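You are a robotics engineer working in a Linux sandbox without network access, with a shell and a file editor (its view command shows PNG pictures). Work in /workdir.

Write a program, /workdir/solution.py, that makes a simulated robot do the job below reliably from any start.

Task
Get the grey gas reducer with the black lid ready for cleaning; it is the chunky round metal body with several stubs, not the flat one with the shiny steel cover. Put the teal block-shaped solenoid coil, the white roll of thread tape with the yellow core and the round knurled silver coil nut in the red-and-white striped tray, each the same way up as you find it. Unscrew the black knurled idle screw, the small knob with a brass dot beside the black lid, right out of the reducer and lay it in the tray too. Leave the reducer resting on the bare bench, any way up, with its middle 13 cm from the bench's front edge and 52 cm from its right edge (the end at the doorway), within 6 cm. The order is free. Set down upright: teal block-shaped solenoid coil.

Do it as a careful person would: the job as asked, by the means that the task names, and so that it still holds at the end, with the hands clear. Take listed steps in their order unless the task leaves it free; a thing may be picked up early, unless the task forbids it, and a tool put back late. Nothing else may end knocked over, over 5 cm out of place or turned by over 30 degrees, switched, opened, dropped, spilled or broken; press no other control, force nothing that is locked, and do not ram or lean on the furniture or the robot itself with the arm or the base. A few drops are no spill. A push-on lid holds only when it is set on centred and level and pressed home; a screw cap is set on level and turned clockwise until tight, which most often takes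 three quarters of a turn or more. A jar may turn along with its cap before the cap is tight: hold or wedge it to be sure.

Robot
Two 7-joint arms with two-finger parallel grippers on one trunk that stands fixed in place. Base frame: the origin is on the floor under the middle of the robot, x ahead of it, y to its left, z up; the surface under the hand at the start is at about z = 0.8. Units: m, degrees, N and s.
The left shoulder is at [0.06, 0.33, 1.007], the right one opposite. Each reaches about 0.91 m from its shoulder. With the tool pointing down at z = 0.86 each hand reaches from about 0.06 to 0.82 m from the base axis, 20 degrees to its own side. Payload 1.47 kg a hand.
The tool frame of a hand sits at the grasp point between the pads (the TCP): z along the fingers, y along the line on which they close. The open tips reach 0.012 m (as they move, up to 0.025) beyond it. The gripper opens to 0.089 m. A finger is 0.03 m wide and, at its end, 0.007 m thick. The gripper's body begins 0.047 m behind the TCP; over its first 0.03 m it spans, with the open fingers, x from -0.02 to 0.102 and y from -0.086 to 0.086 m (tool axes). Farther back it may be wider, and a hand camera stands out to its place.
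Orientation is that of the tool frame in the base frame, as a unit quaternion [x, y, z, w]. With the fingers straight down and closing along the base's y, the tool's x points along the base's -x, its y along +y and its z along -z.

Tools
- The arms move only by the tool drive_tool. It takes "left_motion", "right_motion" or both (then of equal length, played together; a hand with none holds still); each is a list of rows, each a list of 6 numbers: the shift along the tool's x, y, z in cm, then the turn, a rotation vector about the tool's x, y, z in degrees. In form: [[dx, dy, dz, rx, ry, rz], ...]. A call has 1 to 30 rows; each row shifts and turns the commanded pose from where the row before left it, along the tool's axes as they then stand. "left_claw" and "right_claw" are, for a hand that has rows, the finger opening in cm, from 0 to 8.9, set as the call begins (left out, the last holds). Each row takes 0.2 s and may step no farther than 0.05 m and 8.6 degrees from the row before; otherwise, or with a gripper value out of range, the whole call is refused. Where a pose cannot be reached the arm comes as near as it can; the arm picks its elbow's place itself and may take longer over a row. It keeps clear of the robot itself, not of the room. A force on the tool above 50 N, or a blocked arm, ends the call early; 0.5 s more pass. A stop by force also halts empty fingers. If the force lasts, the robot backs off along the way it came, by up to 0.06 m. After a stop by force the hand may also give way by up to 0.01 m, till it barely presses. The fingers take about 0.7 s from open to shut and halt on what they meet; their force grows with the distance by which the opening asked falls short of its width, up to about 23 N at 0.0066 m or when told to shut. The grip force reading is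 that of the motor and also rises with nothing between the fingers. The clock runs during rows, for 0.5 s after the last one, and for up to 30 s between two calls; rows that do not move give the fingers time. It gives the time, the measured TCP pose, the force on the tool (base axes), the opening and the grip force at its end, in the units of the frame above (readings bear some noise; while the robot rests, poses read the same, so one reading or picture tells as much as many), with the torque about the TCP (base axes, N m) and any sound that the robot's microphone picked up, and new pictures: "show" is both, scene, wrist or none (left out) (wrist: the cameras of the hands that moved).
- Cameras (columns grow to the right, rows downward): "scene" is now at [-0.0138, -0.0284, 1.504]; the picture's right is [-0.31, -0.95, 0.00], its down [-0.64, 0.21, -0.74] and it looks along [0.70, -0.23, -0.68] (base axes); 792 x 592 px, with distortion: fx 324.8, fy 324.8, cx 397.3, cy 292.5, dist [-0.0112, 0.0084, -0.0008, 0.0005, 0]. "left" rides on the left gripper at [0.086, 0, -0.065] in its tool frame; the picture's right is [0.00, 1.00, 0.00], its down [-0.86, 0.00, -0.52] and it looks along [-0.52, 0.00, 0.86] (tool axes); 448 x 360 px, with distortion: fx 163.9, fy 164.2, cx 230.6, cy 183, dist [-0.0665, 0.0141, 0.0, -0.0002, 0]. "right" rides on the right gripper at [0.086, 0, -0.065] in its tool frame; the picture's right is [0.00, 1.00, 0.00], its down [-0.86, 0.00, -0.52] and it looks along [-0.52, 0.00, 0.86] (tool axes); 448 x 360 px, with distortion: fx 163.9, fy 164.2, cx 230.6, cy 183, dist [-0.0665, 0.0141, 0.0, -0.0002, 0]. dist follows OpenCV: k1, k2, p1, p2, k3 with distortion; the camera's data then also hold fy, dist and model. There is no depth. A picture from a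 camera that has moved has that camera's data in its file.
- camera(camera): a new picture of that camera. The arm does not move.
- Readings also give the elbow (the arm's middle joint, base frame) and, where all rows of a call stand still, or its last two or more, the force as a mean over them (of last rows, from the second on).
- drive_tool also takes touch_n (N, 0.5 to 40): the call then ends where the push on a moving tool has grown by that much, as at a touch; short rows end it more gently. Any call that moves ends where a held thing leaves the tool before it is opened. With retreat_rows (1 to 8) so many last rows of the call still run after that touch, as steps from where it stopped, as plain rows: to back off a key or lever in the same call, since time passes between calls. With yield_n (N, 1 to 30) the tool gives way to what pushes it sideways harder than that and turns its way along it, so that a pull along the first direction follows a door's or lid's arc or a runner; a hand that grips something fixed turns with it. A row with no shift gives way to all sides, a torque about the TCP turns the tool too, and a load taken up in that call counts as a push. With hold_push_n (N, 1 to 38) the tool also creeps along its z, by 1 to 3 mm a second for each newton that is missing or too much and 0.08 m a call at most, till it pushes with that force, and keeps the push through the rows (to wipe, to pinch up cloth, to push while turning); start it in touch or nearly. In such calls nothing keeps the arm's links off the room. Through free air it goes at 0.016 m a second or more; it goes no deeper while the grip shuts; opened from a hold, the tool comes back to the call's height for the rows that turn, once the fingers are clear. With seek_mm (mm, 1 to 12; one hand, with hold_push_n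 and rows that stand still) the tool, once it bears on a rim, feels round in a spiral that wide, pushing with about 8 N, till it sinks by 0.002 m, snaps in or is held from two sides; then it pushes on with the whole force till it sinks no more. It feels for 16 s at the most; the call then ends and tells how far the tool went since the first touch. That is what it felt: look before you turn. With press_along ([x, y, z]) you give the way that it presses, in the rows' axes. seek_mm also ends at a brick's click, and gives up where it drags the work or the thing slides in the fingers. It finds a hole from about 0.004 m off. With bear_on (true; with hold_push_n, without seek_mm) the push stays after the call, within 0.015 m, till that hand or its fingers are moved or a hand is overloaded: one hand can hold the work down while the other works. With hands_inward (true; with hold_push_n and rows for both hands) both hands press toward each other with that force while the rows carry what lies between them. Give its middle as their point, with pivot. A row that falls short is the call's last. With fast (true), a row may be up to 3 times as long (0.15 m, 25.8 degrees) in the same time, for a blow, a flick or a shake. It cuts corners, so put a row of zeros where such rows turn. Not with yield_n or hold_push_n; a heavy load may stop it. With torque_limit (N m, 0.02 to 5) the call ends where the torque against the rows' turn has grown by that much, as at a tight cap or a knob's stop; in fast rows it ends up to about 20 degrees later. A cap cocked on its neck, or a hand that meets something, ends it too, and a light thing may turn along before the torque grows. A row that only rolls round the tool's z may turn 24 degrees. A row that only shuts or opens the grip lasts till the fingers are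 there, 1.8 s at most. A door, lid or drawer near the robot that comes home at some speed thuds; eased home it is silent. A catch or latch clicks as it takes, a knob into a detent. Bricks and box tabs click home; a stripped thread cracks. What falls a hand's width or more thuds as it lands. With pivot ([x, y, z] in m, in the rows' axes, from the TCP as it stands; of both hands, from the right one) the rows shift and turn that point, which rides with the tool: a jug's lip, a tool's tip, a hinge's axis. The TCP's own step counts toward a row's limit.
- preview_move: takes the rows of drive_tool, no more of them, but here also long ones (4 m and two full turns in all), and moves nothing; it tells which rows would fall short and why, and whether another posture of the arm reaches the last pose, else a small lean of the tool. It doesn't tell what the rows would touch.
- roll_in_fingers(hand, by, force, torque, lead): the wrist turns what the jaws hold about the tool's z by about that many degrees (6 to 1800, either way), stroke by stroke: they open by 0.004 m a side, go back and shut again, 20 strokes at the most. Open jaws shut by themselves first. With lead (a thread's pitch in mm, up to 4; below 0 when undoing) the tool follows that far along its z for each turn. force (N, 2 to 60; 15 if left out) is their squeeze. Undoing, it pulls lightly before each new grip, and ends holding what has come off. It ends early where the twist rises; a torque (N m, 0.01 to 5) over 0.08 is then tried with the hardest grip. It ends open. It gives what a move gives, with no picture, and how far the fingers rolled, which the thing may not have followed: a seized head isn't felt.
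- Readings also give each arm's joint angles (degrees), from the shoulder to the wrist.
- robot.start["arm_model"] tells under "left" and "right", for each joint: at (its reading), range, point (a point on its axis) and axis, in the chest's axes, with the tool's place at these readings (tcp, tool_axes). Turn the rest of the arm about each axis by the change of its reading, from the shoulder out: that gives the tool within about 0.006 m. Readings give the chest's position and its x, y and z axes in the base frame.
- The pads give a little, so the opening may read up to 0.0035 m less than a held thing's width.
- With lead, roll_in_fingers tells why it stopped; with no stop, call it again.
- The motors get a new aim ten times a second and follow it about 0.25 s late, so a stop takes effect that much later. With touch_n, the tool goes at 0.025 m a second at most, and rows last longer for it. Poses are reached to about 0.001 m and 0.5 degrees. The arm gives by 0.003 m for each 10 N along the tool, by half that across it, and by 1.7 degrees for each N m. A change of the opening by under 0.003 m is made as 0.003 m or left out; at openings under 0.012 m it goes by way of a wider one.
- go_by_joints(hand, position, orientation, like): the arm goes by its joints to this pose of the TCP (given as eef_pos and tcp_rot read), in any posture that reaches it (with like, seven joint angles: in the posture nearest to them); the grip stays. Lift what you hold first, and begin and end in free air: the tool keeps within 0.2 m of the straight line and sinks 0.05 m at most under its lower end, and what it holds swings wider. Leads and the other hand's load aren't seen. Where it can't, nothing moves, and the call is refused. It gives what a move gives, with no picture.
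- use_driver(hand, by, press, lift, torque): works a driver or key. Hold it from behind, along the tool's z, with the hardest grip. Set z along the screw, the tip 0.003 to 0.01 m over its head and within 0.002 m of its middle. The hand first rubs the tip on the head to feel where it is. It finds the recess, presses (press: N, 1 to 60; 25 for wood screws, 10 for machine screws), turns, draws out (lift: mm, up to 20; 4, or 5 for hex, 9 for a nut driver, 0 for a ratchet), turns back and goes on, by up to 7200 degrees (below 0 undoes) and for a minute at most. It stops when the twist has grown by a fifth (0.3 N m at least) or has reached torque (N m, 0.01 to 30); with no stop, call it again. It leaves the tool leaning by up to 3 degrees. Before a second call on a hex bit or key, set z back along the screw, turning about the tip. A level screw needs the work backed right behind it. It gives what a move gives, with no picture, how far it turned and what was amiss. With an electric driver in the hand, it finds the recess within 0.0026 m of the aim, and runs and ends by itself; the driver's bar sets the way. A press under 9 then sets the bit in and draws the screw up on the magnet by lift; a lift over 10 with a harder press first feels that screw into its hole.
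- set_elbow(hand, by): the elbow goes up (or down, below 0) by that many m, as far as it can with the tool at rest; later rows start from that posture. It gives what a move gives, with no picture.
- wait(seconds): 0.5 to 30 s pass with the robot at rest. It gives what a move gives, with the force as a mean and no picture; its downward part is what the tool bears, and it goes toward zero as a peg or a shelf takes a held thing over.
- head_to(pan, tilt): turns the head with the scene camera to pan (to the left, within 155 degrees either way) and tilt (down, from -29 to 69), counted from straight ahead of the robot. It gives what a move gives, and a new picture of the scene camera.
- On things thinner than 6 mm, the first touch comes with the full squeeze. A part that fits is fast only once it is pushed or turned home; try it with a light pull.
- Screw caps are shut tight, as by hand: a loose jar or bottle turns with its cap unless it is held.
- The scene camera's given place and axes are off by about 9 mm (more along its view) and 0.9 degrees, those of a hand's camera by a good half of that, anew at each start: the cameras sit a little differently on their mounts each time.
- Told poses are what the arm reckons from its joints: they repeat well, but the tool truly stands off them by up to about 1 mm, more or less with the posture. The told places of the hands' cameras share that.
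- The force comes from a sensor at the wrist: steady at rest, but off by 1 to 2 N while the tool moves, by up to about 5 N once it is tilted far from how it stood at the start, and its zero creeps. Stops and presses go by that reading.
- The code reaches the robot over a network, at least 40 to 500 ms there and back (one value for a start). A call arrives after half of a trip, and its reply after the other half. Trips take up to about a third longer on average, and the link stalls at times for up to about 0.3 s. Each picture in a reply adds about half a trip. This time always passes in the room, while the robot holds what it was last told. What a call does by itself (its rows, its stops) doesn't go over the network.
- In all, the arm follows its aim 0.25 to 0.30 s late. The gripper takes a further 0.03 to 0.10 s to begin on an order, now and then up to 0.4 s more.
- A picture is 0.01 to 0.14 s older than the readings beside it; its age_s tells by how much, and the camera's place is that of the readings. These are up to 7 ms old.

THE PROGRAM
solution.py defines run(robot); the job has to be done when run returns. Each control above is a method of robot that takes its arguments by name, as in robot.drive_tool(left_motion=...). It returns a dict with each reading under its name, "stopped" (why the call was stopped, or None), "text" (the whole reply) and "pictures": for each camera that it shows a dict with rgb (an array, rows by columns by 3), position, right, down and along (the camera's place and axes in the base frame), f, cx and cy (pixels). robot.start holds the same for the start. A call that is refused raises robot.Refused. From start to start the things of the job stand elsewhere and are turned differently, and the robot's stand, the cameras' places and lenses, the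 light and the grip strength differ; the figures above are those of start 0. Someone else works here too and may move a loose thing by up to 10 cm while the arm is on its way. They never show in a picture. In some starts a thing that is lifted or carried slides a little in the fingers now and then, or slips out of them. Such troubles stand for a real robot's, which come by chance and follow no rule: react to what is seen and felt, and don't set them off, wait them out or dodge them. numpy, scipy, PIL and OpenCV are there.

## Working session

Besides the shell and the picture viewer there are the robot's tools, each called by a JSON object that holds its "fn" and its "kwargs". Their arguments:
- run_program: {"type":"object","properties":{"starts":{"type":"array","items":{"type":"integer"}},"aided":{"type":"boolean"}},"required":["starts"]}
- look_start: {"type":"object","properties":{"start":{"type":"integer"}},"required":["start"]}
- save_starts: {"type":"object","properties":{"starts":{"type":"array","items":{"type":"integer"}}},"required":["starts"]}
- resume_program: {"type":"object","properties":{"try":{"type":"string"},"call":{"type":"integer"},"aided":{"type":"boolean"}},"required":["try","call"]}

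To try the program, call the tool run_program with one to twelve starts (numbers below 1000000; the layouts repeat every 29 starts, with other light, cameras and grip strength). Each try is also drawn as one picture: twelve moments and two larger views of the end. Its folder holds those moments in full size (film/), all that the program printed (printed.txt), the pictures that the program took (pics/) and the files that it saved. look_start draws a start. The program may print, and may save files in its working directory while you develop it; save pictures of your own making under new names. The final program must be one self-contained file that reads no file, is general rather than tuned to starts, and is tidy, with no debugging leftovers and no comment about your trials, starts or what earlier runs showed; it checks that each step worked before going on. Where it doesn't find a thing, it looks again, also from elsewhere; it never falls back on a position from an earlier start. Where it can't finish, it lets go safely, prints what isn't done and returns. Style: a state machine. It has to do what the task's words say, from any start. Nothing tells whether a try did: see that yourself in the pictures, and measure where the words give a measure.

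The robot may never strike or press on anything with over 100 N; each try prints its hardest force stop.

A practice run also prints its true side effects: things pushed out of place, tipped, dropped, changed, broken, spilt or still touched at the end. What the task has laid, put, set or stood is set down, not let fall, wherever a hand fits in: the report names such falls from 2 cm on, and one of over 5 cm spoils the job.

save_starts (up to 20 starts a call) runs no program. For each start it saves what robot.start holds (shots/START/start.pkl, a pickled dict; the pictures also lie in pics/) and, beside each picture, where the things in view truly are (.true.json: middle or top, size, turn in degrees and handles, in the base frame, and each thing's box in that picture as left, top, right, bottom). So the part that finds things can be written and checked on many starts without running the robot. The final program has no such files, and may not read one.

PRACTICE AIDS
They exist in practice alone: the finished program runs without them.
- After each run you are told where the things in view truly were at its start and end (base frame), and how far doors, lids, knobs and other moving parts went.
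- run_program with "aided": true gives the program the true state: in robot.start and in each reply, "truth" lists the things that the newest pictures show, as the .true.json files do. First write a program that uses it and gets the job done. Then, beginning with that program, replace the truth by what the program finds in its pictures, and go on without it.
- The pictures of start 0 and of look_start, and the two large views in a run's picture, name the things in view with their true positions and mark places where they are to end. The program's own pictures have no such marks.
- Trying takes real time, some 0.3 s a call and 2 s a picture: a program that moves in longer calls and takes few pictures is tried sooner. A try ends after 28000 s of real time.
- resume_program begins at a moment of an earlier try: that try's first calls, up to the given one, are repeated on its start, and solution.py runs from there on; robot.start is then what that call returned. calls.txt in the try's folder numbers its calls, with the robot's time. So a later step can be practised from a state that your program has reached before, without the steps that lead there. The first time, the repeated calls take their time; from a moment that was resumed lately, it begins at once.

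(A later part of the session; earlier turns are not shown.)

```bash
cd /workdir && cat src/30_match.py src/35_looks.py; cat dev/f.sh; cat dev/allm.py; cat dev/t50.py; cat dev/devhead.py
```

```text
# ---------------------------------------------------------------- matching edges

# A thing is known by its edges. Each sample of an edge has a point, the direction out of its face, the face's normal,
# the change of tones to expect (as weights), and whether it only shows where the face is on the thing's outline.
Edges = namedtuple("Edges", "points outward facing contrast outline")
LIGHT, YELLOW, RED, LIGHT_OR_DARK = np.eye(4)


def edge_samples(points, outward, facing, contrast, outline):
    count = len(points)
    vectors = (np.broadcast_to(vector, (count, np.shape(vector)[-1])) for vector in (outward, facing, contrast))
    return Edges(np.asarray(points) / 1000, *vectors, np.full(count, outline))


def circle(centre, facing, radius, contrast, count=20, outline=False):
    """The edge of a round face; sizes in mm."""
    axes, angles = frame(facing, Y if abs(facing[0]) > 0.9 else X), np.arange(count) * 2 * np.pi / count
    outward = np.outer(np.cos(angles), axes[:, 0]) + np.outer(np.sin(angles), axes[:, 1])
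    return edge_samples(np.array(centre) + radius * outward, outward, facing, contrast, outline)


def line(start, end, outward, facing, contrast, count, outline=False):
    return edge_samples(np.linspace(start, end, count), outward, facing, contrast, outline)


def rectangle(centre, u, v, contrast, count, outline=False):
    """The edge of the face that spans centre ± u ± v; sizes in mm."""
    centre, facing = np.array(centre, float), unit(np.cross(u, v))
    return joined(*(line(centre + out - 0.8 * along, centre + out + 0.8 * along, unit(out), facing, contrast, count,
                         outline) for out, along in ((u, v), (-u, v), (v, u), (-v, u))))


def joined(*edges):
    return Edges(*(np.concatenate(column) for column in zip(*edges)))


def silhouette(top, foot):
    """The outline of an upright thing, from the edges of its top and of its underside."""
    return joined(top, foot._replace(outward=foot.facing, facing=foot.outward))


def response(change, contrast):
    """How well a change of tones across an edge answers to the expected contrast, from -1 to 1."""
    return np.tanh((change * contrast[..., :3]).sum(-1) + abs(change[..., 0]) * contrast[..., 3])


def evidence(edges, poses, views, spread=0.0):
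    """For each pose, how many samples of the edges show in the views, and how many are in sight."""
    turns = np.array([pose.R.T for pose in poses])
    points = edges.points @ turns + np.array([pose.p for pose in poses])[:, None]
    outward, facing = edges.outward @ turns, edges.facing @ turns
    shown = in_sight = 0.0
    for view in views:
        distance = np.linalg.norm(view.p - points, axis=-1, keepdims=True)
        toward = (view.p - points) / distance
        frontal, sideways = (facing * toward).sum(-1, keepdims=True), (outward * toward).sum(-1, keepdims=True)
        across = (frontal * outward - sideways * facing) / np.hypot(frontal, sideways)
        reach = across * np.maximum(spread, 1.2 * distance / view.K[0, 0])
        (inside, free_inside), (outside, free_outside) = view.sample(points - reach), view.sample(points + reach)
        weight = np.where(edges.outline[:, None], np.clip(0.5 - 8 * sideways, 0, 1) * np.clip(0.5 + 8 * frontal, 0, 1),
                          np.clip(3 * frontal - 0.3, 0, 1))[..., 0] * free_inside * free_outside
        shown = shown + (weight * response(inside - outside, edges.contrast)).sum(1)
        in_sight = in_sight + weight.sum(1)
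    return shown, in_sight


def agreement(edges, poses, views, spread=0.0, doubt=0.1):
    """For each pose, how well the edges show in the views: 1 for all of them clearly, 0 for chance. Doubt marks down
    the poses of which little is in sight."""
    shown, in_sight = evidence(edges, poses, views, spread)
    return shown / (in_sight + doubt * len(edges.points))


def refine(edges, pose, views, freedom, spread=0.0):
    """Climbs to the best agreement nearby. freedom names what may change: x, y, z, and a, b, c for turns about them."""
    size = np.sqrt(((edges.points - edges.points.mean(0)) ** 2).sum(1).mean())
    pivot = edges.points.mean(0)
    axes = np.eye(6)[["xyzabc".index(letter) for letter in freedom]]
    pairs = [a + sign * b for a, b in itertools.combinations(axes, 2) for sign in (-1, 1)]
    moves = np.vstack([axes, *pairs])
    moves = np.vstack([np.zeros(6), moves, -moves])
    step = max(spread, 0.001)
    for _ in range(60):
        turned = Rotation.from_rotvec(moves[:, 3:] * step / size).as_matrix() @ pose.R
        poses = [Pose(pose.p + step * move[:3] + (pose.R - R) @ pivot, R) for move, R in zip(moves, turned)]
        scores = agreement(edges, poses, views, spread)
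        best = int(np.argmax(scores))
        pose = poses[best]
        if best == 0:
            step /= 2
            if step < max(spread / 3, 0.00012):
                break
    return pose, float(scores[best])


def scan(edges, views, low, high, height, spread, count=10):
    """The best few places between the corners low and high for edges that lie flat at this height."""
    cell = 0.7 * spread
    margin = int(abs(edges.points[:, :2]).max() / cell) + 3
    xs, ys = (np.arange(a - margin * cell, b + margin * cell, cell) for a, b in zip(low, high))
    grid = np.stack([*np.meshgrid(xs, ys, indexing="ij"), np.full((len(xs), len(ys)), height)], -1)
    samples = [view.sample(grid) for view in views]
    seen = sum(free for _, free in samples)
    tones = sum(tones * free[..., None] for tones, free in samples) / np.maximum(seen, 1e-3)[..., None]
    tones[seen < 0.9] = np.nan

    def window(offset):
        i, j = margin + np.round(offset[:2] / cell).astype(int)
        return tones[i:i + len(xs) - 2 * margin, j:j + len(ys) - 2 * margin]

    score = sum(np.nan_to_num(response(window(point - spread * out) - window(point + spread * out), contrast))
                for point, out, contrast in zip(edges.points, edges.outward, np.float32(edges.contrast)))
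    peaks = np.argwhere((score == ndimage.maximum_filter(score, 7)) & (score > 0.15 * len(edges.points)))
    peaks = peaks[np.argsort(-score[tuple(peaks.T)])[:count]] + margin
    return [np.array([xs[i], ys[j], height]) for i, j in peaks]



# ---------------------------------------------------------------- finding the things

# A look of a thing: its edges; a mark on it, and the flat blob as which the mark shows from above; how roughly
# (m) the blob is looked for; the attitudes that the thing may lie in and the step (degrees) in which they are turned;
# what a fit may change; the least agreement that counts as seen.
Look = namedtuple("Look", "edges mark blob spread attitudes step freedom least")
UPRIGHT = [np.eye(3)]


def blob(radius, contrast):
    return circle((0, 0, 0), Z, radius, contrast)


def dark_cylinder(radius, half):
    return silhouette(*(circle(half * end, end, radius, -3 * LIGHT, 24, outline=True) for end in (Z, -Z)))


def rim(centre, facing, radius, contrast, count):
    """The edge of a cylinder's end, from whichever side it is on the outline."""
    edge = circle(centre, facing, radius, contrast, count, outline=True)
    return silhouette(edge, edge)


def flanks(start, end, radius, facing, contrast, count):
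    """The long edges of a cylinder round the x axis, as seen from the facing side."""
    return joined(*(line(start * X + radius * side, end * X + radius * side, side, facing, contrast, count)
                    for side in (np.cross(facing, X), np.cross(X, facing))))


def tape_look():
    edges = joined(circle(8 * Z, Z, 18.5, 3 * YELLOW, 32), circle(8 * Z, Z, 13.3, -2 * LIGHT, 12),
                   circle(8 * Z, Z, 28, 2 * LIGHT, 24, outline=True))
    return Look(edges, 0.008 * Z, blob(18, 3 * YELLOW), 0.004, UPRIGHT + [turn_about(X, 35)], 30, "xyzab", 0.5)


def coil_looks():
    x, y, z = 19.4 * X, 17.6 * Y, 18.6 * Z
    faces = [rectangle(sign * centre, sign * u, v, -3 * RED, 4, outline=True)
             for centre, u, v in ((z, x, y), (x, y, z), (y, z, x)) for sign in (-1, 1)]
    terminals = [rectangle((26.6, side * 8, 10), 4.1 * X, 3.1 * Y, LIGHT + YELLOW, 2) for side in (-1, 1)]
    edges = joined(circle(20 * Z, Z, 12, 3 * RED, 24), circle(20 * Z, Z, 5.3, -2 * LIGHT, 16), *faces, *terminals)
    tipped = [turn_about(X, 90), turn_about(X, -90), turn_about(Y, -90), turn_about(Y, 69)]
    return [Look(edges, 0.02 * Z, blob(12, 3 * RED), 0.003, UPRIGHT, 10, "xyzabc", 0.45),
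            Look(edges, np.zeros(3), blob(21, -2 * RED), 0.006, tipped, 15, "xyzabc", 0.45)]


def nut_looks():
    """Light on a dark ground, where the middle circle speaks against a spanner's ring, or dark in the tray."""
    top = 6.5 * Z
    hole = circle(top, Z, 3.7, -3 * LIGHT)
    light = joined(hole, circle(top, Z, 7.2, 1.5 * LIGHT, 10), circle(top, Z, 11, 3 * LIGHT, 24))
    dark = joined(hole, dark_cylinder(11, 6.5))
    return [Look(light, top / 1000, light, 0.002, UPRIGHT, 360, "xyz", 0.5),
            Look(dark, top / 1000, joined(hole, blob(12, -3 * LIGHT)), 0.002, UPRIGHT, 360, "xyz", 0.45)]


def screw_looks():
    """Lying, or standing on its knob, which may be lighter or darker than the ground."""
    knob, brass, shaft = 3 * (LIGHT_OR_DARK - YELLOW), 3 * YELLOW + 0.5 * LIGHT, blob(4, 4 * YELLOW)
    ends = joined(rim(-7 * X, -X, 9.3, knob, 12), rim(7 * X, X, 9.3, knob, 12), rim(25 * X, X, 4, brass, 10))
    lying = joined(ends, flanks(-6, 6, 9.8, Z, knob, 5), flanks(13, 24, 4.3, Z, brass, 8))
    on_end = joined(ends, *(flanks(13, 24, 4.3, side, brass, 12) for side in (Y, Z, -Y, -Z)))
    return [Look(lying, 0.0183 * X, shaft, 0.003, UPRIGHT, 15, "xyzc", 0.48),
            Look(on_end, 0.0183 * X, shaft, 0.003, [turn_about(Y, -90)], 360, "xyz", 0.48)]


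def tray_look():
    edges = silhouette(rectangle(21 * Z, 99 * X, 55.6 * Y, 1.5 * (LIGHT + RED), 24, outline=True),
                       rectangle(0 * Z, -96 * X, 53 * Y, 1.5 * (LIGHT + RED), 24, outline=True))
    return Look(edges, 0.01 * Z, blob(80, LIGHT), 0.032, UPRIGHT, 10, "xyzc", 0.46)


def reducer_look():
    plug = np.array([71.5, -61.4, 20.8])
    bores = [joined(circle(centre, Z, inner, -2 * LIGHT, 12), circle(centre, Z, outer, 2 * LIGHT, 12, outline=True))
             for centre, inner, outer in (((41.1, -22.1, 93.9), 3.8, 8.0), ((-32.3, -22.3, 94.9), 3.4, 7.7),
                                          ((3.8, -21.5, 68.0), 7.9, 14.4))]
    bolts = [circle(centre, -Y, 3.7, 2 * LIGHT, 6)
             for centre in ((75.6, -54.4, -18.4), (40.4, -53.9, 44.9), (-31.9, -54.0, 45.6))]
    edges = joined(*bores, *bolts, circle(plug, -Y, 8, 2 * YELLOW + LIGHT))
    rolled = [turn_about(Y, roll) @ REDUCER_STANCE.R for roll in range(-32, 33, 4)]  # a pin may stand on something
    return Look(edges, plug / 1000, blob(7, 2 * YELLOW + LIGHT), 0.003, rolled, 3, "xyzabc", 0.43)


LOOKS = {"tray": [tray_look()], "reducer": [reducer_look()], "tape": [tape_look()], "coil": coil_looks(),
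         "nut": nut_looks(), "screw": screw_looks()}
KNOB, TRAY = dark_cylinder(9.0, 6.5), LOOKS["tray"][0].edges
BENCH_END = line(0 * X, 300 * X, -Y, Z, -LIGHT, 40)


def settled(name, pose):
    """The pose without a slight lean that is only noise, and not sunk into the bench."""
    if tilt_of(pose.R) < 12:
        yaw = azimuth_of(pose.R[:, 0])
        pose = Pose(pose.p, rz(yaw % 180 if name == "tray" else yaw))
    return pose if name == "reducer" else shifted(pose, max(BENCH_Z - foot_of(name, pose), 0.0) * Z)


def is_plausible(name, pose, others):
    """Whether a thing at this pose rests on something, with its middle in no other solid thing."""
    return -0.008 < foot_of(name, pose) - BENCH_Z < 0.03 and all(
        np.linalg.norm(placed(SURFACES[other], place) - pose.p, axis=1).min() > 0.009
        for other, place in others.items() if name != other and "tray" not in (name, other))


def best_fit(name, starts, views, others):
    """Fits the starts (look, pose, spread); of those that are plausible and show well enough, the one of which most
    shows."""
    best, most = None, 0.0
    notes = []  #DEV
    for look, pose, spread in starts:
        freedom = [way for way in look.freedom if len(views) > 1 or way in "xyc"]  # one view tells no height
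        while spread > 0.0015:
            pose, spread = refine(look.edges, pose, views, freedom, spread)[0], spread / 2.5
        pose, score = refine(look.edges, pose, views, freedom)
        shown = evidence(look.edges, [pose], views)[0][0]
        notes.append((is_plausible(name, pose, others), score, shown, pose))  #DEV
        if (score > look.least and shown > max(most, 0.1 * min(len(views), 3) * len(look.edges.points))
                and is_plausible(name, pose, others)):
            best, most = pose, shown
    dev_seen(name, best, notes, len(views))  #DEV
    return None if best is None else settled(name, best)


def track(name, pose, views, others, strictness):
    """Where a thing is if it is still about at this pose, else None."""
    looks = [look._replace(least=strictness * look.least) for look in LOOKS[name]
             if any(abs(tilt_of(attitude) - tilt_of(pose.R)) < 45 for attitude in look.attitudes)]
    return best_fit(name, [(look, pose, 0.003) for look in looks], views, others)


def search(name, views, low, high, others):
    """Where a thing is between the corners low and high, or None."""
    starts = []
    for look in LOOKS[name]:
        guesses = []
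        for attitude in look.attitudes:
            height = placed(look.mark, standing(name, attitude, (BENCH_Z + 0.003) * Z))[2]
            turns = [rz(yaw) @ attitude for yaw in range(0, 360, look.step)]
            for mark in scan(look.blob, views, low, high, height, look.spread):
                poses = [Pose(mark - R @ look.mark, R) for R in turns]
                scores = agreement(look.edges, poses, views, look.spread, doubt=0.7)
                peaks = np.flatnonzero(scores >= np.maximum(np.roll(scores, 1), np.roll(scores, -1)))
                guesses += [(scores[peak], poses[peak]) for peak in peaks]
        guesses.sort(key=lambda guess: -guess[0])
        starts += [(look, pose, look.spread) for _, pose in guesses[:6 + 2 * len(look.attitudes)]]
    return best_fit(name, starts, views, others)


def shows(edges, pose, view, spread):
    """Whether these edges are at this pose, give or take the spread."""
    log('   shows', agreement(edges, [pose], [view], spread).round(2))  #DEV
    return agreement(edges, [pose], [view], spread)[0] > 0.3


def find_corner(views, low, high):
    """The bench's front right corner, with x along its right edge, or None. That edge is dark against the floor; the
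    front edge is the line square to it across which the tones change most, whichever way."""
    fits = [refine(BENCH_END, Pose(point, np.eye(3)), views, "yc", 0.005)
            for point in scan(BENCH_END, views, low, high, BENCH_Z, 0.008)]
    end, score = max(fits, key=lambda fit: fit[1], default=(None, 0.0))
    if score < 0.3:
        return None
    inward = end.R[:, 0]
    corners = end.p + np.outer(np.arange(low[0], high[0], 0.002) - end.p[0], inward)
    lines = corners[:, None] + np.outer(np.arange(0.01, 0.6, 0.004), end.R[:, 1])
    shown = in_sight = 0.0
    for view in views:
        (inside, free_inside), (outside, free_outside) = (view.sample(lines + by * inward) for by in (0.005, -0.005))
        change = ndimage.uniform_filter1d((inside - outside) * (free_inside * free_outside)[..., None], 15, axis=1)
        shown = shown + np.tanh(np.linalg.norm(change * (2, 8, 8), axis=-1)).sum(1)
        in_sight = in_sight + (free_inside * free_outside).sum(1)
    scores = shown / (in_sight + lines.shape[1])
    log('   corner', corners[np.argmax(scores)].round(3), round(azimuth_of(inward), 1), round(score, 2), scores.max().round(2))  #DEV
    return Pose(corners[np.argmax(scores)], end.R) if scores.max() > 0.5 else None
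#!/bin/bash
# f.sh RUN [from-regex] [lines]
grep -vE 'CHOOSE|SEARCH|RECOVER|APPROACH_|PICK_|SET_DOWN|CARRY|  go |stroke|pull|shows|recover|unwind|INSPECT|UNSCREW|GRIP_' /workdir/runs/$1/log.txt | awk "/${2:-.}/{p=1} p" | sed 's/\(saw.*\) rival.*/\1/; s/  */ /g' | cut -c1-140 | head -${3:-60}
import sys, glob, numpy as np, cv2, os
r=sys.argv[1]; lo=int(sys.argv[2]); hi=int(sys.argv[3]); cols=int(sys.argv[4]) if len(sys.argv)>4 else 6
num=lambda f:int(os.path.basename(f).split('_')[0])
fs=[f for f in sorted(glob.glob(f'runs/{r}/pics/*_right.png')+glob.glob(f'runs/{r}/pics/*_left.png'),key=num) if lo<=num(f)<=hi]
ims=[]
w=1860//cols; h=int(w*360/448)
for f in fs:
    im=cv2.imread(f); im=np.uint8(255*(im/255.)**0.7)
    im=cv2.resize(im,(w,h),interpolation=cv2.INTER_AREA)
    cv2.putText(im,os.path.basename(f)[:-4],(4,16),cv2.FONT_HERSHEY_SIMPLEX,0.55,(0,255,0),1); ims.append(im)
while len(ims)%cols: ims.append(np.zeros_like(ims[0]))
cv2.imwrite('dev/m.png',np.vstack([np.hstack(ims[i:i+cols]) for i in range(0,len(ims),cols)]))
print(len(fs))
from tr import *
import multiprocessing as mp
lib.log=lambda *a: None
class R: pass
r=R(); r.start=pickle.load(open(sorted(glob.glob('/workdir/shots/*/start.pkl'))[0],'rb'))
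job=Job(r)
def setup(cx,cy):
    job.corner=Pose(np.array([cx,cy,0.8]),np.eye(3))
    tray=Pose(np.array([cx+0.13,cy+0.28,0.8]),rz(90))
    job.known={'tray':tray,'reducer':Pose(np.array([cx+0.453,cy+0.432,0.857]),rz(168)@REDUCER_STANCE.R)}
    for n,xy in (('tape',(0.002,0)),('coil',(-0.052,0)),('nut',(0.058,0.014))):
        job.known[n]=standing(n,tray.R,placed(np.array([*xy,0.002]),tray))
def one(a):
    yaw,cx,cy,dx,dy=a; setup(cx,cy)
    pose=standing('screw',rz(yaw)@turn_about(Y,-90),np.array([cx+dx,cy+dy,0.805 if dx>0.27 else 0.8]))
    job.known['screw']=pose
    ob=job.obstacles('screw')
    out=''
    for ob_,lo in ((False,True),):
        g=plan_grasp('screw',pose,lo,(job.right,job.left),job.targets('screw',ob_,pose.R),ob)
        if g: return ('B' if ob_ else 'T')+g.arm.name[0]+'%02d'%round(180-tilt_of(g.pose.R))
    return '----'
if __name__=='__main__':
    P=[(0.33,0.37),(0.30,0.28),(0.24,0.33),(0.21,0.38),(0.15,0.48),(0.15,0.42)]
    pool=mp.Pool(2)
    for yaw in (0,):
        print(yaw,[pool.map(one,[(yaw,cx,cy,*p) for p in P]) for cx,cy in ((0.33,-0.35),(0.28,-0.45))],flush=True)

import pickle as _pickle
import sys as _sys
TRUTH = {}
NOW = [0.0]
LAST = [None]
LOGFILE = [None]
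NAMES = {'teal solenoid coil': 'coil', 'thread tape spool': 'tape', 'knurled coil nut': 'nut', 'striped card tray': 'tray',
         'black-lidded gas reducer': 'reducer', 'black knurled idle screw': 'screw'}
np.set_printoptions(suppress=True, linewidth=200)


def log(*a):
    if LOGFILE[0]:
        with open(LOGFILE[0], 'a') as f:
            print('%6.1f' % NOW[0], *a, file=f)
    else:
        print(*a)


def dev_reply(r):
    NOW[0] = r.get('time_s', NOW[0])
    if 'time_s' in r:
        LAST[0] = r
    if r.get('sound'):
        log('SOUND', r['sound'])
    for t in r.get('truth', []) or []:
        if 'centre' in t and 'yaw' in t and 'bolt' not in t['name']:
            n = NAMES.get(t['name'], t['name'])
            old = TRUTH.get(n)
            if old is not None and not (n in ('screw', 'reducer') and np.linalg.norm(np.subtract(old['centre'], t['centre'])) < 0.006) and (np.linalg.norm(np.subtract(old['centre'], t['centre'])) > 0.004 or abs(wrap(old['yaw'] - t['yaw'])) > 5 or abs(old['tilt'] - t['tilt']) > 4):
                log('   ~', n, old['centre'], old['yaw'], old['tilt'], '->', t['centre'], t['yaw'], t['tilt'])
            TRUTH[n] = t


class Spy:
    def __init__(self, robot, quiet=False):
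        self._r = robot
        self.n = 0
        LOGFILE[0] = None if quiet else 'log.txt'
        dev_reply(robot.start)

    def __getattr__(self, k):
        return getattr(self._r, k)

    def camera(self, **k):
        r = self._r.camera(**k)
        self.n += 1
        dev_reply(r)
        f, chain, job = _sys._getframe(1), [], None
        while f is not None and f.f_code.co_name != 'run':
            chain.append(f.f_code.co_name)
            f = f.f_back
        job = f.f_locals.get('self') if f is not None else None
        h = k['camera']
        rec = dict(cam=h, chain=chain, task=getattr(job, 'task', None), time=NOW[0], truth=dict(TRUTH),
                   seen=[NAMES.get(t['name'], t['name']) for t in r.get('truth', []) or []],
                   pic={a: b for a, b in r['pictures'][h].items()}, reading={a: b for a, b in LAST[0].items() if a.startswith(h)})
        rec['pic']['rgb'] = None
        rec['png'] = cv2.imencode('.png', np.ascontiguousarray(r['pictures'][h]['rgb']))[1].tobytes()
        with open('views.pkl', 'ab') as out:
            _pickle.dump(rec, out)
        return r



def tpose(name, t):
    c = np.array(t['centre'], float)
    if name == 'tray':
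        return Pose(np.append(c[:2], 0.8), rz(wrap(t['yaw'] - 90, 180) + 90))
    if name == 'reducer':
        return Pose(c, rz(t['yaw']) @ turn_about((1, 0, 0), -t['tilt']))
    if name == 'coil' and t['tilt'] < 10:
        yaw = t['yaw'] - 90
        c[2] = np.mean(t['foot_top_z'])
        return Pose(c - 0.0055 * level(yaw), rz(yaw))
    if name in ('tape', 'nut'):
        c[2] = np.mean(t['foot_top_z'])
    return Pose(c, np.eye(3))


def versus(name, pose):
    t = TRUTH.get(name)
    if t is None:
        return 'at %s yaw %.0f tilt %.0f' % (pose.p.round(3), azimuth_of(pose.R[:, 0]), tilt_of(pose.R))
    T = tpose(name, t)
    p = placed(0.009 * X, pose) if name == 'screw' else pose.p
    e = (p - T.p) * 1000
    return '%serr %s yaw %.1f tilt %.0f/%d' % ('BAD ' if np.linalg.norm(e) > 4.5 else '', e.round(1), 0 if name in ('tape', 'nut', 'screw') else wrap(azimuth_of(pose.R[:, 0]) - azimuth_of(T.R[:, 0])), tilt_of(pose.R), t['tilt'])


def dev_seen(name, best, notes, n):
    rival = max([q for q in notes if q[0] and (best is None or np.linalg.norm(q[3].p - best.p) > 0.012)], key=lambda q: q[1], default=None)
    rival = 'rival %.2f/%.0f at %s' % (rival[1], rival[2], rival[3].p.round(3)) if rival else ''
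    if best is None:
        log('   missed', name, n, 'views', rival, 'truth', TRUTH.get(name, {}).get('centre'))
    else:
        q = next(q for q in notes if q[3] is best)
        log('   saw', name, n, 'views %.2f/%.0f' % (q[1], q[2]), versus(name, best), rival)


def dev_carry(job, way):
    pass
```

```bash
cd /workdir && grep -vE 'stroke|pull' runs/053_start207/log.txt | cut -c1-200 | head -220
```

```text
   0.0 SURVEY 
  20.8    calib 489 937 [ 0.29 -1.03  6.66  0.03 -0.16  0.17]
  20.8    saw tray 8 views 0.72/494 err [ 1.7 -1.2 -0.5] yaw 179.9 tilt 0/0 rival 0.41/300 at [0.644 0.228 0.798]
  20.8    saw reducer 8 views 0.73/367 err [-0.2  0.3 -0.2] yaw 0.5 tilt 61/61 rival 0.35/96 at [0.684 0.133 0.863]
  20.8    saw tape 8 views 0.88/389 err [-0.3 -1.1  0.5] yaw 0.0 tilt 6/0 rival 0.38/126 at [ 0.596 -0.05   0.834]
  20.8    saw coil 8 views 0.76/498 err [-0.1 -1.9  0.5] yaw -0.8 tilt 4/0 
  20.8    saw nut 8 views 0.76/333 err [-0.4 -1.1  0.1] yaw 0.0 tilt 0/0 rival 0.59/134 at [ 0.927 -0.2    0.802]
  20.8    corner [ 0.28  -0.399  0.8  ] 0.0 0.75 0.72
  20.8 CHOOSE 
  20.8 APPROACH_PART tape
  20.8    plan right [0.567 0.085 0.829] heading 131 lean 0 w 0.055 open 0.075  
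  60.9    saw tape 1 views 0.81/53 err [ 0.4 -0.4  0.5] yaw 0.0 tilt 0/0 
  60.9 PICK_PART tape
  62.5    saw tape 1 views 0.80/52 err [ 0.4 -0.9  0.5] yaw 0.0 tilt 0/0 
  68.0    width 0.0543 [-0.04  0.08  0.01]
  68.0 CARRY tape
  68.0    carry  foot 0.835 heading 150 slot [ 2.  0. 10.]
  72.7    ~ tape [0.567, 0.086, 0.814] 172.0 0 -> [0.411, -0.119, 0.843] -170.0 0
  72.7    shows [0.69]
  72.7 SET_DOWN tape
  76.1    ~ tape [0.411, -0.119, 0.843] -170.0 0 -> [0.411, -0.118, 0.812] -169.0 0
  76.1    down True [-0.1  0.2  2.3] [0.1 0.1 0.6] 0.0543
  79.7    saw tape 1 views 0.66/43 err [ 1.3 -1.4 -2. ] yaw 0.0 tilt 0/0 
  79.7 CHOOSE tape
  79.7 APPROACH_PART coil
  79.7    plan right [ 0.598 -0.056  0.853] heading -36 lean 30 w 0.036 open 0.056  
  88.9    saw coil 1 views 0.66/58 err [-0.6 -1.4  0.5] yaw -1.1 tilt 0/0 
  88.9 PICK_PART coil
  90.2    saw coil 1 views 0.67/61 err [-0.3 -1.4  0.5] yaw -1.1 tilt 0/0 
  96.7    width 0.0361 [0.22 0.78 0.63]
  96.7 CARRY coil
  96.7    carry  foot 0.839 heading -90 slot [-54.   0.  21.]
 100.0    ~ coil [0.595, -0.053, 0.825] -126.0 0 -> [0.578, -0.063, 0.825] -131.0 0
 100.0    go right [ 0.412 -0.173  0.886] err 165.1 mm 40.3 deg [ 32  19   4 110 -37  55 108] stopped in row 11 (right hand): the held thing left the tool; the commanded pose is now the measured one
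 100.0 SETBACK stopped in row 11 (right hand): the held thing left the tool; the commanded pose is now the measured one
 100.0 RECOVER coil
 100.0    recover [ 0.5512 -0.0854  0.8875] 0.0255 [-0.2  0.1  0.1] stopped in row 11 (right hand): the held thing left the tool; the commanded pose is now the measured one
 103.6 CHOOSE coil
 103.6 SEARCH coil
 119.3    saw coil 4 views 0.74/247 err [-0.5 -0.7  0.1] yaw -1.0 tilt 1/0 rival 0.17/47 at [ 0.455 -0.173  0.823]
 119.3 CHOOSE coil
 119.3 APPROACH_PART coil
 119.3    plan right [ 0.588 -0.073  0.848] heading -42 lean 0 w 0.036 open 0.056  
 130.2    saw coil 1 views 0.65/62 err [-1.1 -0.3  0.1] yaw -1.3 tilt 0/0 
 130.2 PICK_PART coil
 131.5    saw coil 1 views 0.64/61 err [-0.9 -0.8  0.1] yaw -1.0 tilt 0/0 
 138.1    width 0.0361 [0.47 0.25 0.28]
 138.1 CARRY coil
 138.1    carry  foot 0.839 heading -90 slot [-54.   0.  21.]
 141.7    ~ coil [0.577, -0.063, 0.825] -132.0 0 -> [0.503, -0.111, 0.818] -147.0 90
 141.7    go right [ 0.412 -0.183  0.883] err 97.6 mm 22.7 deg [ 18   8   7 123  -1  50  93] stopped in row 12 (right hand): the held thing left the tool; the commanded pose is now the measured one
 141.7 SETBACK stopped in row 12 (right hand): the held thing left the tool; the commanded pose is now the measured one
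 141.7 RECOVER coil
 141.7    recover [ 0.4946 -0.1311  0.8821] 0.0255 [ 0.   0.  -0.3] stopped in row 12 (right hand): the held thing left the tool; the commanded pose is now the measured one
 145.2 CHOOSE coil
 145.2 SEARCH coil
 158.4    saw coil 4 views 0.60/117 BAD err [ 2.8 -4.8  0.4] yaw -58.1 tilt 87/90 rival 0.18/56 at [ 0.414 -0.177  0.828]
 158.4 CHOOSE coil
 158.4 APPROACH_PART coil
 158.4    plan left [ 0.501 -0.125  0.829] heading -148 lean 17 w 0.051 open 0.059 bench 
 192.4    calib 823 1275 [ 2.94 -1.63 -9.93 -0.18 -0.47 -0.09]
 199.0    go left [ 0.481 -0.135  0.901] err 2.3 mm 0.4 deg [ 40  33  17  86 -29  63 -80] 
 199.0    saw coil 1 views 0.58/56 BAD err [ 3.5 -5.6  1.6] yaw -63.0 tilt 87/90 
 199.0 PICK_PART coil
 200.3    saw coil 1 views 0.58/55 BAD err [ 3.1 -5.1  1.6] yaw -61.1 tilt 87/90 
 203.6    ~ coil [0.503, -0.111, 0.818] -147.0 90 -> [0.503, -0.111, 0.818] -57.0 90
 203.6    early 22.0 [-0.2 -0.2  0.8]
 203.6 SETBACK the fingers met something on their way down to the coil
 203.6 RECOVER coil
 203.6    recover [ 0.4944 -0.1287  0.85  ] 0.0589 [-0.2 -0.2  0.8] stopped in row 8 (left hand): the force on the tool changed by as much as was asked; the commanded pose now lies on the row's line, 
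 205.4    ~ coil [0.503, -0.111, 0.818] -57.0 90 -> [0.503, -0.111, 0.818] -40.0 90
 207.1 CHOOSE coil
 207.1 SEARCH coil
 227.1    saw coil 4 views 0.54/61 BAD err [ 2.4 -4.3  2.4] yaw -140.6 tilt 102/90 rival 0.16/48 at [ 0.414 -0.17   0.826]
 227.1 CHOOSE coil
 227.1 APPROACH_PART coil
 227.1    plan right [ 0.512 -0.111  0.848] heading 30 lean 0 w 0.052 open 0.072 bench loose
 252.7    saw coil 1 views 0.45/18 BAD err [ 6.4 -5.8  4.7] yaw -145.5 tilt 102/90 
 252.7 PICK_PART coil
 254.0    saw coil 1 views 0.40/16 BAD err [ 6.9 -5.5  4.7] yaw -149.6 tilt 102/90 
 260.7    ~ coil [0.503, -0.111, 0.818] -40.0 90 -> [0.503, -0.113, 0.818] 124.0 90
 260.7    width 0.0399 [-0.36  0.73  1.71]
 260.7 CARRY coil
 260.7    carry bench foot 0.839 heading 21 slot [202. -18.  23.]
 268.5    ~ coil [0.503, -0.113, 0.818] 124.0 90 -> [0.423, 0.084, 0.855] 159.0 90
 268.5 SET_DOWN coil
 272.2    ~ coil [0.423, 0.084, 0.855] 159.0 90 -> [0.423, 0.084, 0.818] 153.0 90
 272.2    down True [ 0.3  0.1 -0.1] [-0.1  0.2 -0.3] 0.0399
 274.0    ~ coil [0.423, 0.084, 0.818] 153.0 90 -> [0.423, 0.084, 0.818] -49.0 90
 275.7    missed coil 1 views rival 0.42/16 at [0.43  0.078 0.823] truth [0.423, 0.084, 0.818]
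 275.7 CHOOSE coil
 275.7 SEARCH coil
 290.9    saw coil 4 views 0.69/115 BAD err [ 2.7 -5.5 -0.3] yaw 110.5 tilt 88/90 rival 0.13/44 at [0.445 0.084 0.818]
 290.9 CHOOSE coil
 290.9 APPROACH_PART nut
 290.9    plan right [ 0.655 -0.111  0.832] heading -75 lean 0 w 0.021 open 0.041  
 306.6    saw nut 1 views 0.72/43 err [-0.5 -1.2  0.1] yaw 0.0 tilt 0/0 
 306.6 PICK_PART nut
 308.2    saw nut 1 views 0.73/43 err [-0.6 -1.3  0.1] yaw 0.0 tilt 0/0 
 313.6    ~ nut [0.655, -0.11, 0.811] -90.0 0 -> [0.654, -0.111, 0.812] -74.0 2
 313.6    width 0.0194 [-0.02  0.01  0.  ]
 313.6 CARRY nut
 313.6    carry  foot 0.832 heading -90 slot [58. 14.  8.]
 318.6    ~ nut [0.654, -0.111, 0.812] -74.0 2 -> [0.398, -0.064, 0.84] -89.0 2
 318.6    shows [0.57]
 318.6 SET_DOWN nut
 321.9    ~ nut [0.398, -0.064, 0.839] -89.0 2 -> [0.398, -0.063, 0.811] -89.0 2
 321.9    down True [0.1 0.1 2. ] [0.1 0.  0.3] 0.0194
 325.4    saw nut 1 views 0.71/36 err [-0.6  0.1 -2. ] yaw 0.0 tilt 0/0 
 325.4 CHOOSE nut
 325.4 APPROACH_SCREW screw
 339.5    saw reducer 3 views 0.75/148 err [-0.3 -0.1 -0.2] yaw 0.3 tilt 61/61 
 343.7    shows [0.6]
 346.6 UNSCREW screw
 706.8    ~ screw [0.653, 0.001, 0.922] -165.0 60 -> [0.647, -0.02, 0.935] -165.0 60
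 706.8 CARRY screw
 706.8    STAND IT AT [ 0.573 -0.004  0.805]
 706.8    carry  foot 0.854 heading -90 slot [ 117. -161.   14.]
 715.0    ~ screw [0.647, -0.02, 0.935] -165.0 60 -> [0.624, -0.015, 0.894] 123.0 31
 721.7    ~ screw [0.624, -0.015, 0.894] 123.0 31 -> [0.596, -0.02, 0.871] 19.0 19
 726.7    ~ screw [0.596, -0.02, 0.871] 19.0 19 -> [0.574, -0.018, 0.87] -47.0 41
 726.7 SET_DOWN screw
 731.2    ~ screw [0.574, -0.018, 0.87] -47.0 41 -> [0.573, -0.018, 0.82] -47.0 40
 731.2    down True [-0.2 -0.1 -1.5] [0.  0.2 0.8] 0.0179
 733.1    ~ screw [0.573, -0.018, 0.82] -47.0 40 -> [0.57, -0.009, 0.814] 2.0 90
 734.8    saw screw 1 views 0.51/27 err [-0.2 -0.4  0.3] yaw 0.0 tilt 0/90 
 734.8 CHOOSE screw
 734.8    FORGOTTEN
 734.8 SEARCH screw
 749.9    saw screw 4 views 0.63/115 err [-0.1 -0.9  1.4] yaw 0.0 tilt 0/90 rival 0.46/83 at [ 0.57  -0.04   0.816]
 749.9 CHOOSE screw
 749.9 APPROACH_PART screw
 749.9    plan right [ 0.57  -0.009  0.833] heading 91 lean 0 w 0.019 open 0.039  
 754.2    saw screw 1 views 0.53/28 err [ 0.6 -1.1  1.4] yaw 0.0 tilt 0/90 
 754.2 PICK_PART screw
 755.7    saw screw 1 views 0.51/27 err [ 0.4 -0.5  1.4] yaw 0.0 tilt 0/90 
 761.4    width 0.0186 [0.05 0.2  0.45]
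 761.4 CARRY screw
 761.4    STAND IT AT [ 0.638 -0.036  0.805]
 761.4    carry  foot 0.862 heading -15 slot [  72. -213.   14.]
 769.1    ~ screw [0.57, -0.009, 0.814] 0.0 90 -> [0.616, -0.047, 0.869] -105.0 90
 769.1 SET_DOWN screw
 773.8    ~ screw [0.616, -0.047, 0.869] -105.0 90 -> [0.616, -0.047, 0.814] -106.0 90
 773.8    down True [0.3 0.  0.9] [0.3 0.3 0.4] 0.0186
 777.3    saw screw 1 views 0.62/32 err [-1.4 -0.5  0.3] yaw 0.0 tilt 0/90 
 777.3 CHOOSE screw
 777.3 APPROACH_PART screw
 777.3    plan right [ 0.612 -0.047  0.832] heading -16 lean 61 w 0.019 open 0.039  
 786.6    saw screw 1 views 0.53/28 BAD err [-3.  -3.5  0.3] yaw 0.0 tilt 0/90 
 786.6 PICK_PART screw
 788.5    saw screw 1 views 0.51/27 err [-2.6 -2.8  0.3] yaw 0.0 tilt 0/90 
 794.3    width 0.0182 [0.1  0.55 1.01]
 794.3 CARRY screw
 794.3    carry  foot 0.838 heading -75 slot [  85. -226.   12.]
 802.0    ~ screw [0.613, -0.051, 0.814] 23.0 90 -> [0.629, -0.036, 0.855] -70.0 159
 804.1    ~ screw [0.629, -0.036, 0.855] -70.0 159 -> [0.637, -0.035, 0.852] -75.0 178
 804.1 SET_DOWN screw
 806.7    ~ screw [0.637, -0.035, 0.852] -75.0 178 -> [0.637, -0.036, 0.83] -75.0 177
 806.7    down True [ 0.2 -0.8 10.6] [-0.3  0.3  0.2] 0.0179
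 808.6    ~ screw [0.637, -0.036, 0.83] -75.0 177 -> [0.637, -0.036, 0.821] -73.0 180
 810.3    saw screw 1 views 0.52/30 err [-0.6 -1.4  0. ] yaw 0.0 tilt 90/180 
 810.3 CHOOSE screw
 810.3    FORGOTTEN
 810.3 SEARCH screw
 824.8    saw screw 4 views 0.60/117 err [ 0.2  0.2 -2.1] yaw 0.0 tilt 90/180 rival 0.47/45 at [ 0.458 -0.208  0.808]
 824.8 CHOOSE screw
 824.8 APPROACH_PART screw
 824.8    plan right [ 0.63  -0.038  0.843] heading 15 lean 45 w 0.019 open 0.039  loose
 833.3    missed screw 1 views rival 0.34/14 at [ 0.637 -0.036  0.81 ] truth [0.637, -0.036, 0.821]
 833.3 CHOOSE screw
 833.3 SEARCH screw
 853.0    saw screw 4 views 0.62/124 err [ 0.2 -0.  -1.3] yaw 0.0 tilt 90/180 rival 0.48/74 at [ 0.46  -0.032  0.812]
 853.0 CHOOSE screw
 853.0 APPROACH_PART screw
 853.0    plan right [ 0.63  -0.038  0.844] heading 15 lean 45 w 0.019 open 0.039  loose
 861.3    missed screw 1 views rival 0.32/14 at [ 0.638 -0.035  0.811] truth [0.637, -0.036, 0.821]
 861.3 CHOOSE screw
 861.3 SEARCH screw
 881.0    saw screw 4 views 0.62/124 err [-0.3  0.5 -2.1] yaw 0.0 tilt 90/180 rival 0.48/74 at [ 0.459 -0.031  0.814]
 881.0 CHOOSE screw
 881.0 APPROACH_PART screw
 881.0    plan right [ 0.63  -0.037  0.843] heading 15 lean 45 w 0.019 open 0.039  loose
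 889.3    missed screw 1 views rival 0.30/13 at [ 0.637 -0.034  0.81 ] truth [0.637, -0.036, 0.821]
 889.3 CHOOSE screw
 889.3 SEARCH screw
 908.9    saw screw 4 views 0.61/122 err [0.3 0.6 0.3] yaw 0.0 tilt 90/180 rival 0.47/77 at [ 0.455 -0.094  0.804]
 908.9 CHOOSE screw
 908.9 APPROACH_PART screw
 908.9    plan right [ 0.631 -0.037  0.846] heading 15 lean 45 w 0.019 open 0.039  loose
 917.2    missed screw 1 views rival 0.33/14 at [ 0.637 -0.035  0.812] truth [0.637, -0.036, 0.821]
 917.2 CHOOSE screw
 917.2 SEARCH screw
 937.0    saw screw 4 views 0.61/122 err [ 0.3  0.6 -1.1] yaw 0.0 tilt 90/180 rival 0.47/54 at [ 0.461 -0.205  0.809]
 937.0 CHOOSE screw
 937.0 GRIP_REDUCER reducer
 944.6    saw reducer 3 views 0.74/147 err [ 0.6 -0.3 -0.1] yaw -0.2 tilt 61/61 
 946.8    saw reducer 1 views 0.53/36 err [ 2.  -0.3 -0.1] yaw -1.7 tilt 61/61 
 946.8    saw reducer 4 views 0.71/182 err [ 0.9 -0.1  0.1] yaw -0.4 tilt 61/61 
 953.9    short 0.5 0.2 [-0.1  0.3  0.3] [ -24.1   75.1   69.6   81.2  -12.1   27.3 -160.4]
 956.0    width 0.0752 [-0.13  0.38  1.23]
 956.0 CARRY reducer
 956.0    carry bench foot 0.844 heading -177 slot [262. -10.  52.]
 966.8    ~ reducer [0.73, 0.032, 0.857] 169.0 61 -> [0.73, 0.032, 0.864] 169.0 60
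 966.8    go right [0.725 0.024 0.906] err 6.8 mm 1.1 deg [ -24   74   69   81  -12   28 -159] time_s: 966.8
left_eef_pos: [0.4277, 0.5875, 1.096]
left_tcp_rot: [0.953, 0.302, 0.001, 0.001]
left_force: [0.2, 0.1, -0.3]
left_torque: [0.0, 0.01, 0.01]
left_opening: 0.0889
left_grip_force: 0.1
left_joint angles: [-23.8, -5.9, -10.6, 102.1, -1.0, 83.5, 1.0]
left_elbow: [0.0761, 0.3471, 1.3039]
ri
 968.9    ~ reducer [0.73, 0.032, 0.864] 169.0 60 -> [0.73, 0.033, 0.89] 168.0 61
 968.9    go right [0.725 0.024 0.919] err 6.0 mm 0.6 deg [ -25   72   71   81  -11   29 -158] time_s: 968.9
left_eef_pos: [0.4277, 0.5874, 1.0961]
left_tcp_rot: [0.953, 0.302, 0.001, 0.001]
left_force: [0.3, -0.1, -0.2]
left_torque: [0.02, 0.02, 0.0]
left_opening: 0.0889
```

```bash
cd /workdir && grep -vE 'stroke|pull|^left_|^ri|^right_' runs/053_start207/log.txt | cut -c1-170 | awk '/968.9/{p=1} p' | grep -v ' go ' | head -90; python3 dev/allm.py 053_start207 40 110; ls runs/053_start207/pics | head -80 | tr '\n' ' '
```

```text
 968.9    ~ reducer [0.73, 0.032, 0.864] 169.0 60 -> [0.73, 0.033, 0.89] 168.0 61

 970.2    ~ reducer [0.73, 0.033, 0.89] 168.0 61 -> [0.73, 0.032, 0.897] 169.0 61
 972.2    ~ reducer [0.73, 0.032, 0.897] 169.0 61 -> [0.708, 0.04, 0.897] 169.0 61
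 973.5    ~ reducer [0.708, 0.04, 0.897] 169.0 61 -> [0.676, 0.05, 0.896] 171.0 60
 974.8    ~ reducer [0.676, 0.05, 0.896] 171.0 60 -> [0.641, 0.063, 0.897] 173.0 61
 976.2    ~ reducer [0.641, 0.063, 0.897] 173.0 61 -> [0.609, 0.075, 0.897] 174.0 61
 977.6    ~ reducer [0.609, 0.075, 0.897] 174.0 61 -> [0.575, 0.086, 0.896] 176.0 60
 978.9    ~ reducer [0.575, 0.086, 0.896] 176.0 60 -> [0.543, 0.098, 0.898] 177.0 60
 980.3    ~ reducer [0.543, 0.098, 0.898] 177.0 60 -> [0.509, 0.109, 0.896] 179.0 60
 982.4    ~ reducer [0.509, 0.109, 0.896] 179.0 60 -> [0.477, 0.121, 0.896] -180.0 61
 983.7    ~ reducer [0.477, 0.121, 0.896] -180.0 61 -> [0.443, 0.132, 0.897] -178.0 60
 984.7    ~ reducer [0.443, 0.132, 0.897] -178.0 60 -> [0.421, 0.141, 0.897] -177.0 61
 984.7 SET_DOWN reducer
 989.3    ~ reducer [0.421, 0.141, 0.897] -177.0 61 -> [0.421, 0.141, 0.853] -177.0 61
 989.3    down True [-0.4  0.7 -0.2] [-0.7 -2.5 -8.1] 0.0749
 992.8    ~ coil [0.423, 0.084, 0.818] -49.0 90 -> [0.423, 0.084, 0.818] -172.0 90
 992.8    sunk -0.8 [-0.07  0.46 -0.55]
 995.0    ~ coil [0.423, 0.084, 0.818] -172.0 90 -> [0.424, 0.082, 0.818] -50.0 90
 995.0    saw reducer 1 views 0.50/34 err [ 1.8 -0.4  0.3] yaw -1.2 tilt 61/61 
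 995.0 CHOOSE reducer
 995.0 APPROACH_PART coil
 995.0    POSTPONE coil
 995.0 CHOOSE coil
 995.0 APPROACH_PART screw
 995.0    plan right [ 0.644 -0.031  0.841] heading 30 lean 0 w 0.018 open 0.038  loose
1028.3    saw screw 1 views 0.54/38 err [-0.4 -1.5 -1.1] yaw 0.0 tilt 90/180 
1028.3 PICK_PART screw
1029.8    saw screw 1 views 0.53/39 err [-1.2 -2.3 -1.1] yaw 0.0 tilt 90/180 
1035.3    width 0.0182 [0.15 0.26 0.26]
1035.3 CARRY screw
1035.3    carry  foot 0.838 heading 30 slot [ 54. -12.   9.]
1039.5    ~ screw [0.637, -0.037, 0.821] -73.0 180 -> [0.425, -0.066, 0.854] -73.0 180
1039.5    shows [0.63]
1039.5 SET_DOWN screw
1043.2    ~ screw [0.426, -0.066, 0.854] -73.0 180 -> [0.425, -0.065, 0.82] -73.0 180
1043.2    down True [0.  0.4 0.9] [0.1 0.3 0.4] 0.0182
1046.7    saw screw 1 views 0.54/37 err [-0.1 -0.8 -2. ] yaw 0.0 tilt 90/180 
1046.7 CHOOSE screw
1046.7 APPROACH_PART coil
1046.7    POSTPONE coil
1046.7 CHOOSE coil
1046.7 APPROACH_PART coil
1046.7    POSTPONE coil
1046.7 CHOOSE coil
1046.7 APPROACH_PART coil
1046.7    POSTPONE coil
1046.7 CHOOSE coil
1046.7 INSPECT coil
1087.5    saw reducer 3 views 0.77/179 err [ 0.1 -0.9 -0.2] yaw 0.9 tilt 60/61 
1109.5    saw tray 4 views 0.69/279 err [ 2.5 -0.7 -0.4] yaw -0.2 tilt 0/0 
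1109.5    saw tape 4 views 0.76/180 err [-0.2 -1.   0.3] yaw 0.0 tilt 0/0 
1109.5    saw nut 4 views 0.64/117 err [-0.4 -0.5  0.1] yaw 0.0 tilt 0/0 
1109.5    saw screw 4 views 0.63/131 err [ 0.2 -1.5 -0.6] yaw 0.0 tilt 90/180 
1109.5 CHOOSE coil
1109.5 FINISH coil
22
000_left.json 000_left.png 000_right.json 000_right.png 000_scene.json 000_scene.png 004_right.json 004_right.png 006_right.json 006_right.png 008_right.json 008_right.png 011_right.json 011_right.png 013_right.json 013_right.png 015_right.json 015_right.png 018_right.json 018_right.png 020_right.json 020_right.png 024_right.json 024_right.png 026_right.json 026_right.png 033_right.json 033_right.png 038_right.json 038_right.png 042_right.json 042_right.png 044_right.json 044_right.png 055_right.json 055_right.png 057_right.json 057_right.png 060_right.json 060_right.png 062_right.json 062_right.png 065_right.json 065_right.png 067_right.json 067_right.png 077_right.json 077_right.png 079_right.json 079_right.png 081_right.json 081_right.png 084_right.json 084_right.png 088_left.json 088_left.png 090_left.json 090_left.png 092_left.json 092_left.png 095_left.json 095_left.png 097_left.json 097_left.png 099_left.json 099_left.png 101_left.json 101_left.png 103_left.json 103_left.png 106_left.json 106_left.png 108_left.json 108_left.png 116_left.json 116_left.png 118_left.json 118_left.png 120_left.json 120_left.png 
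```

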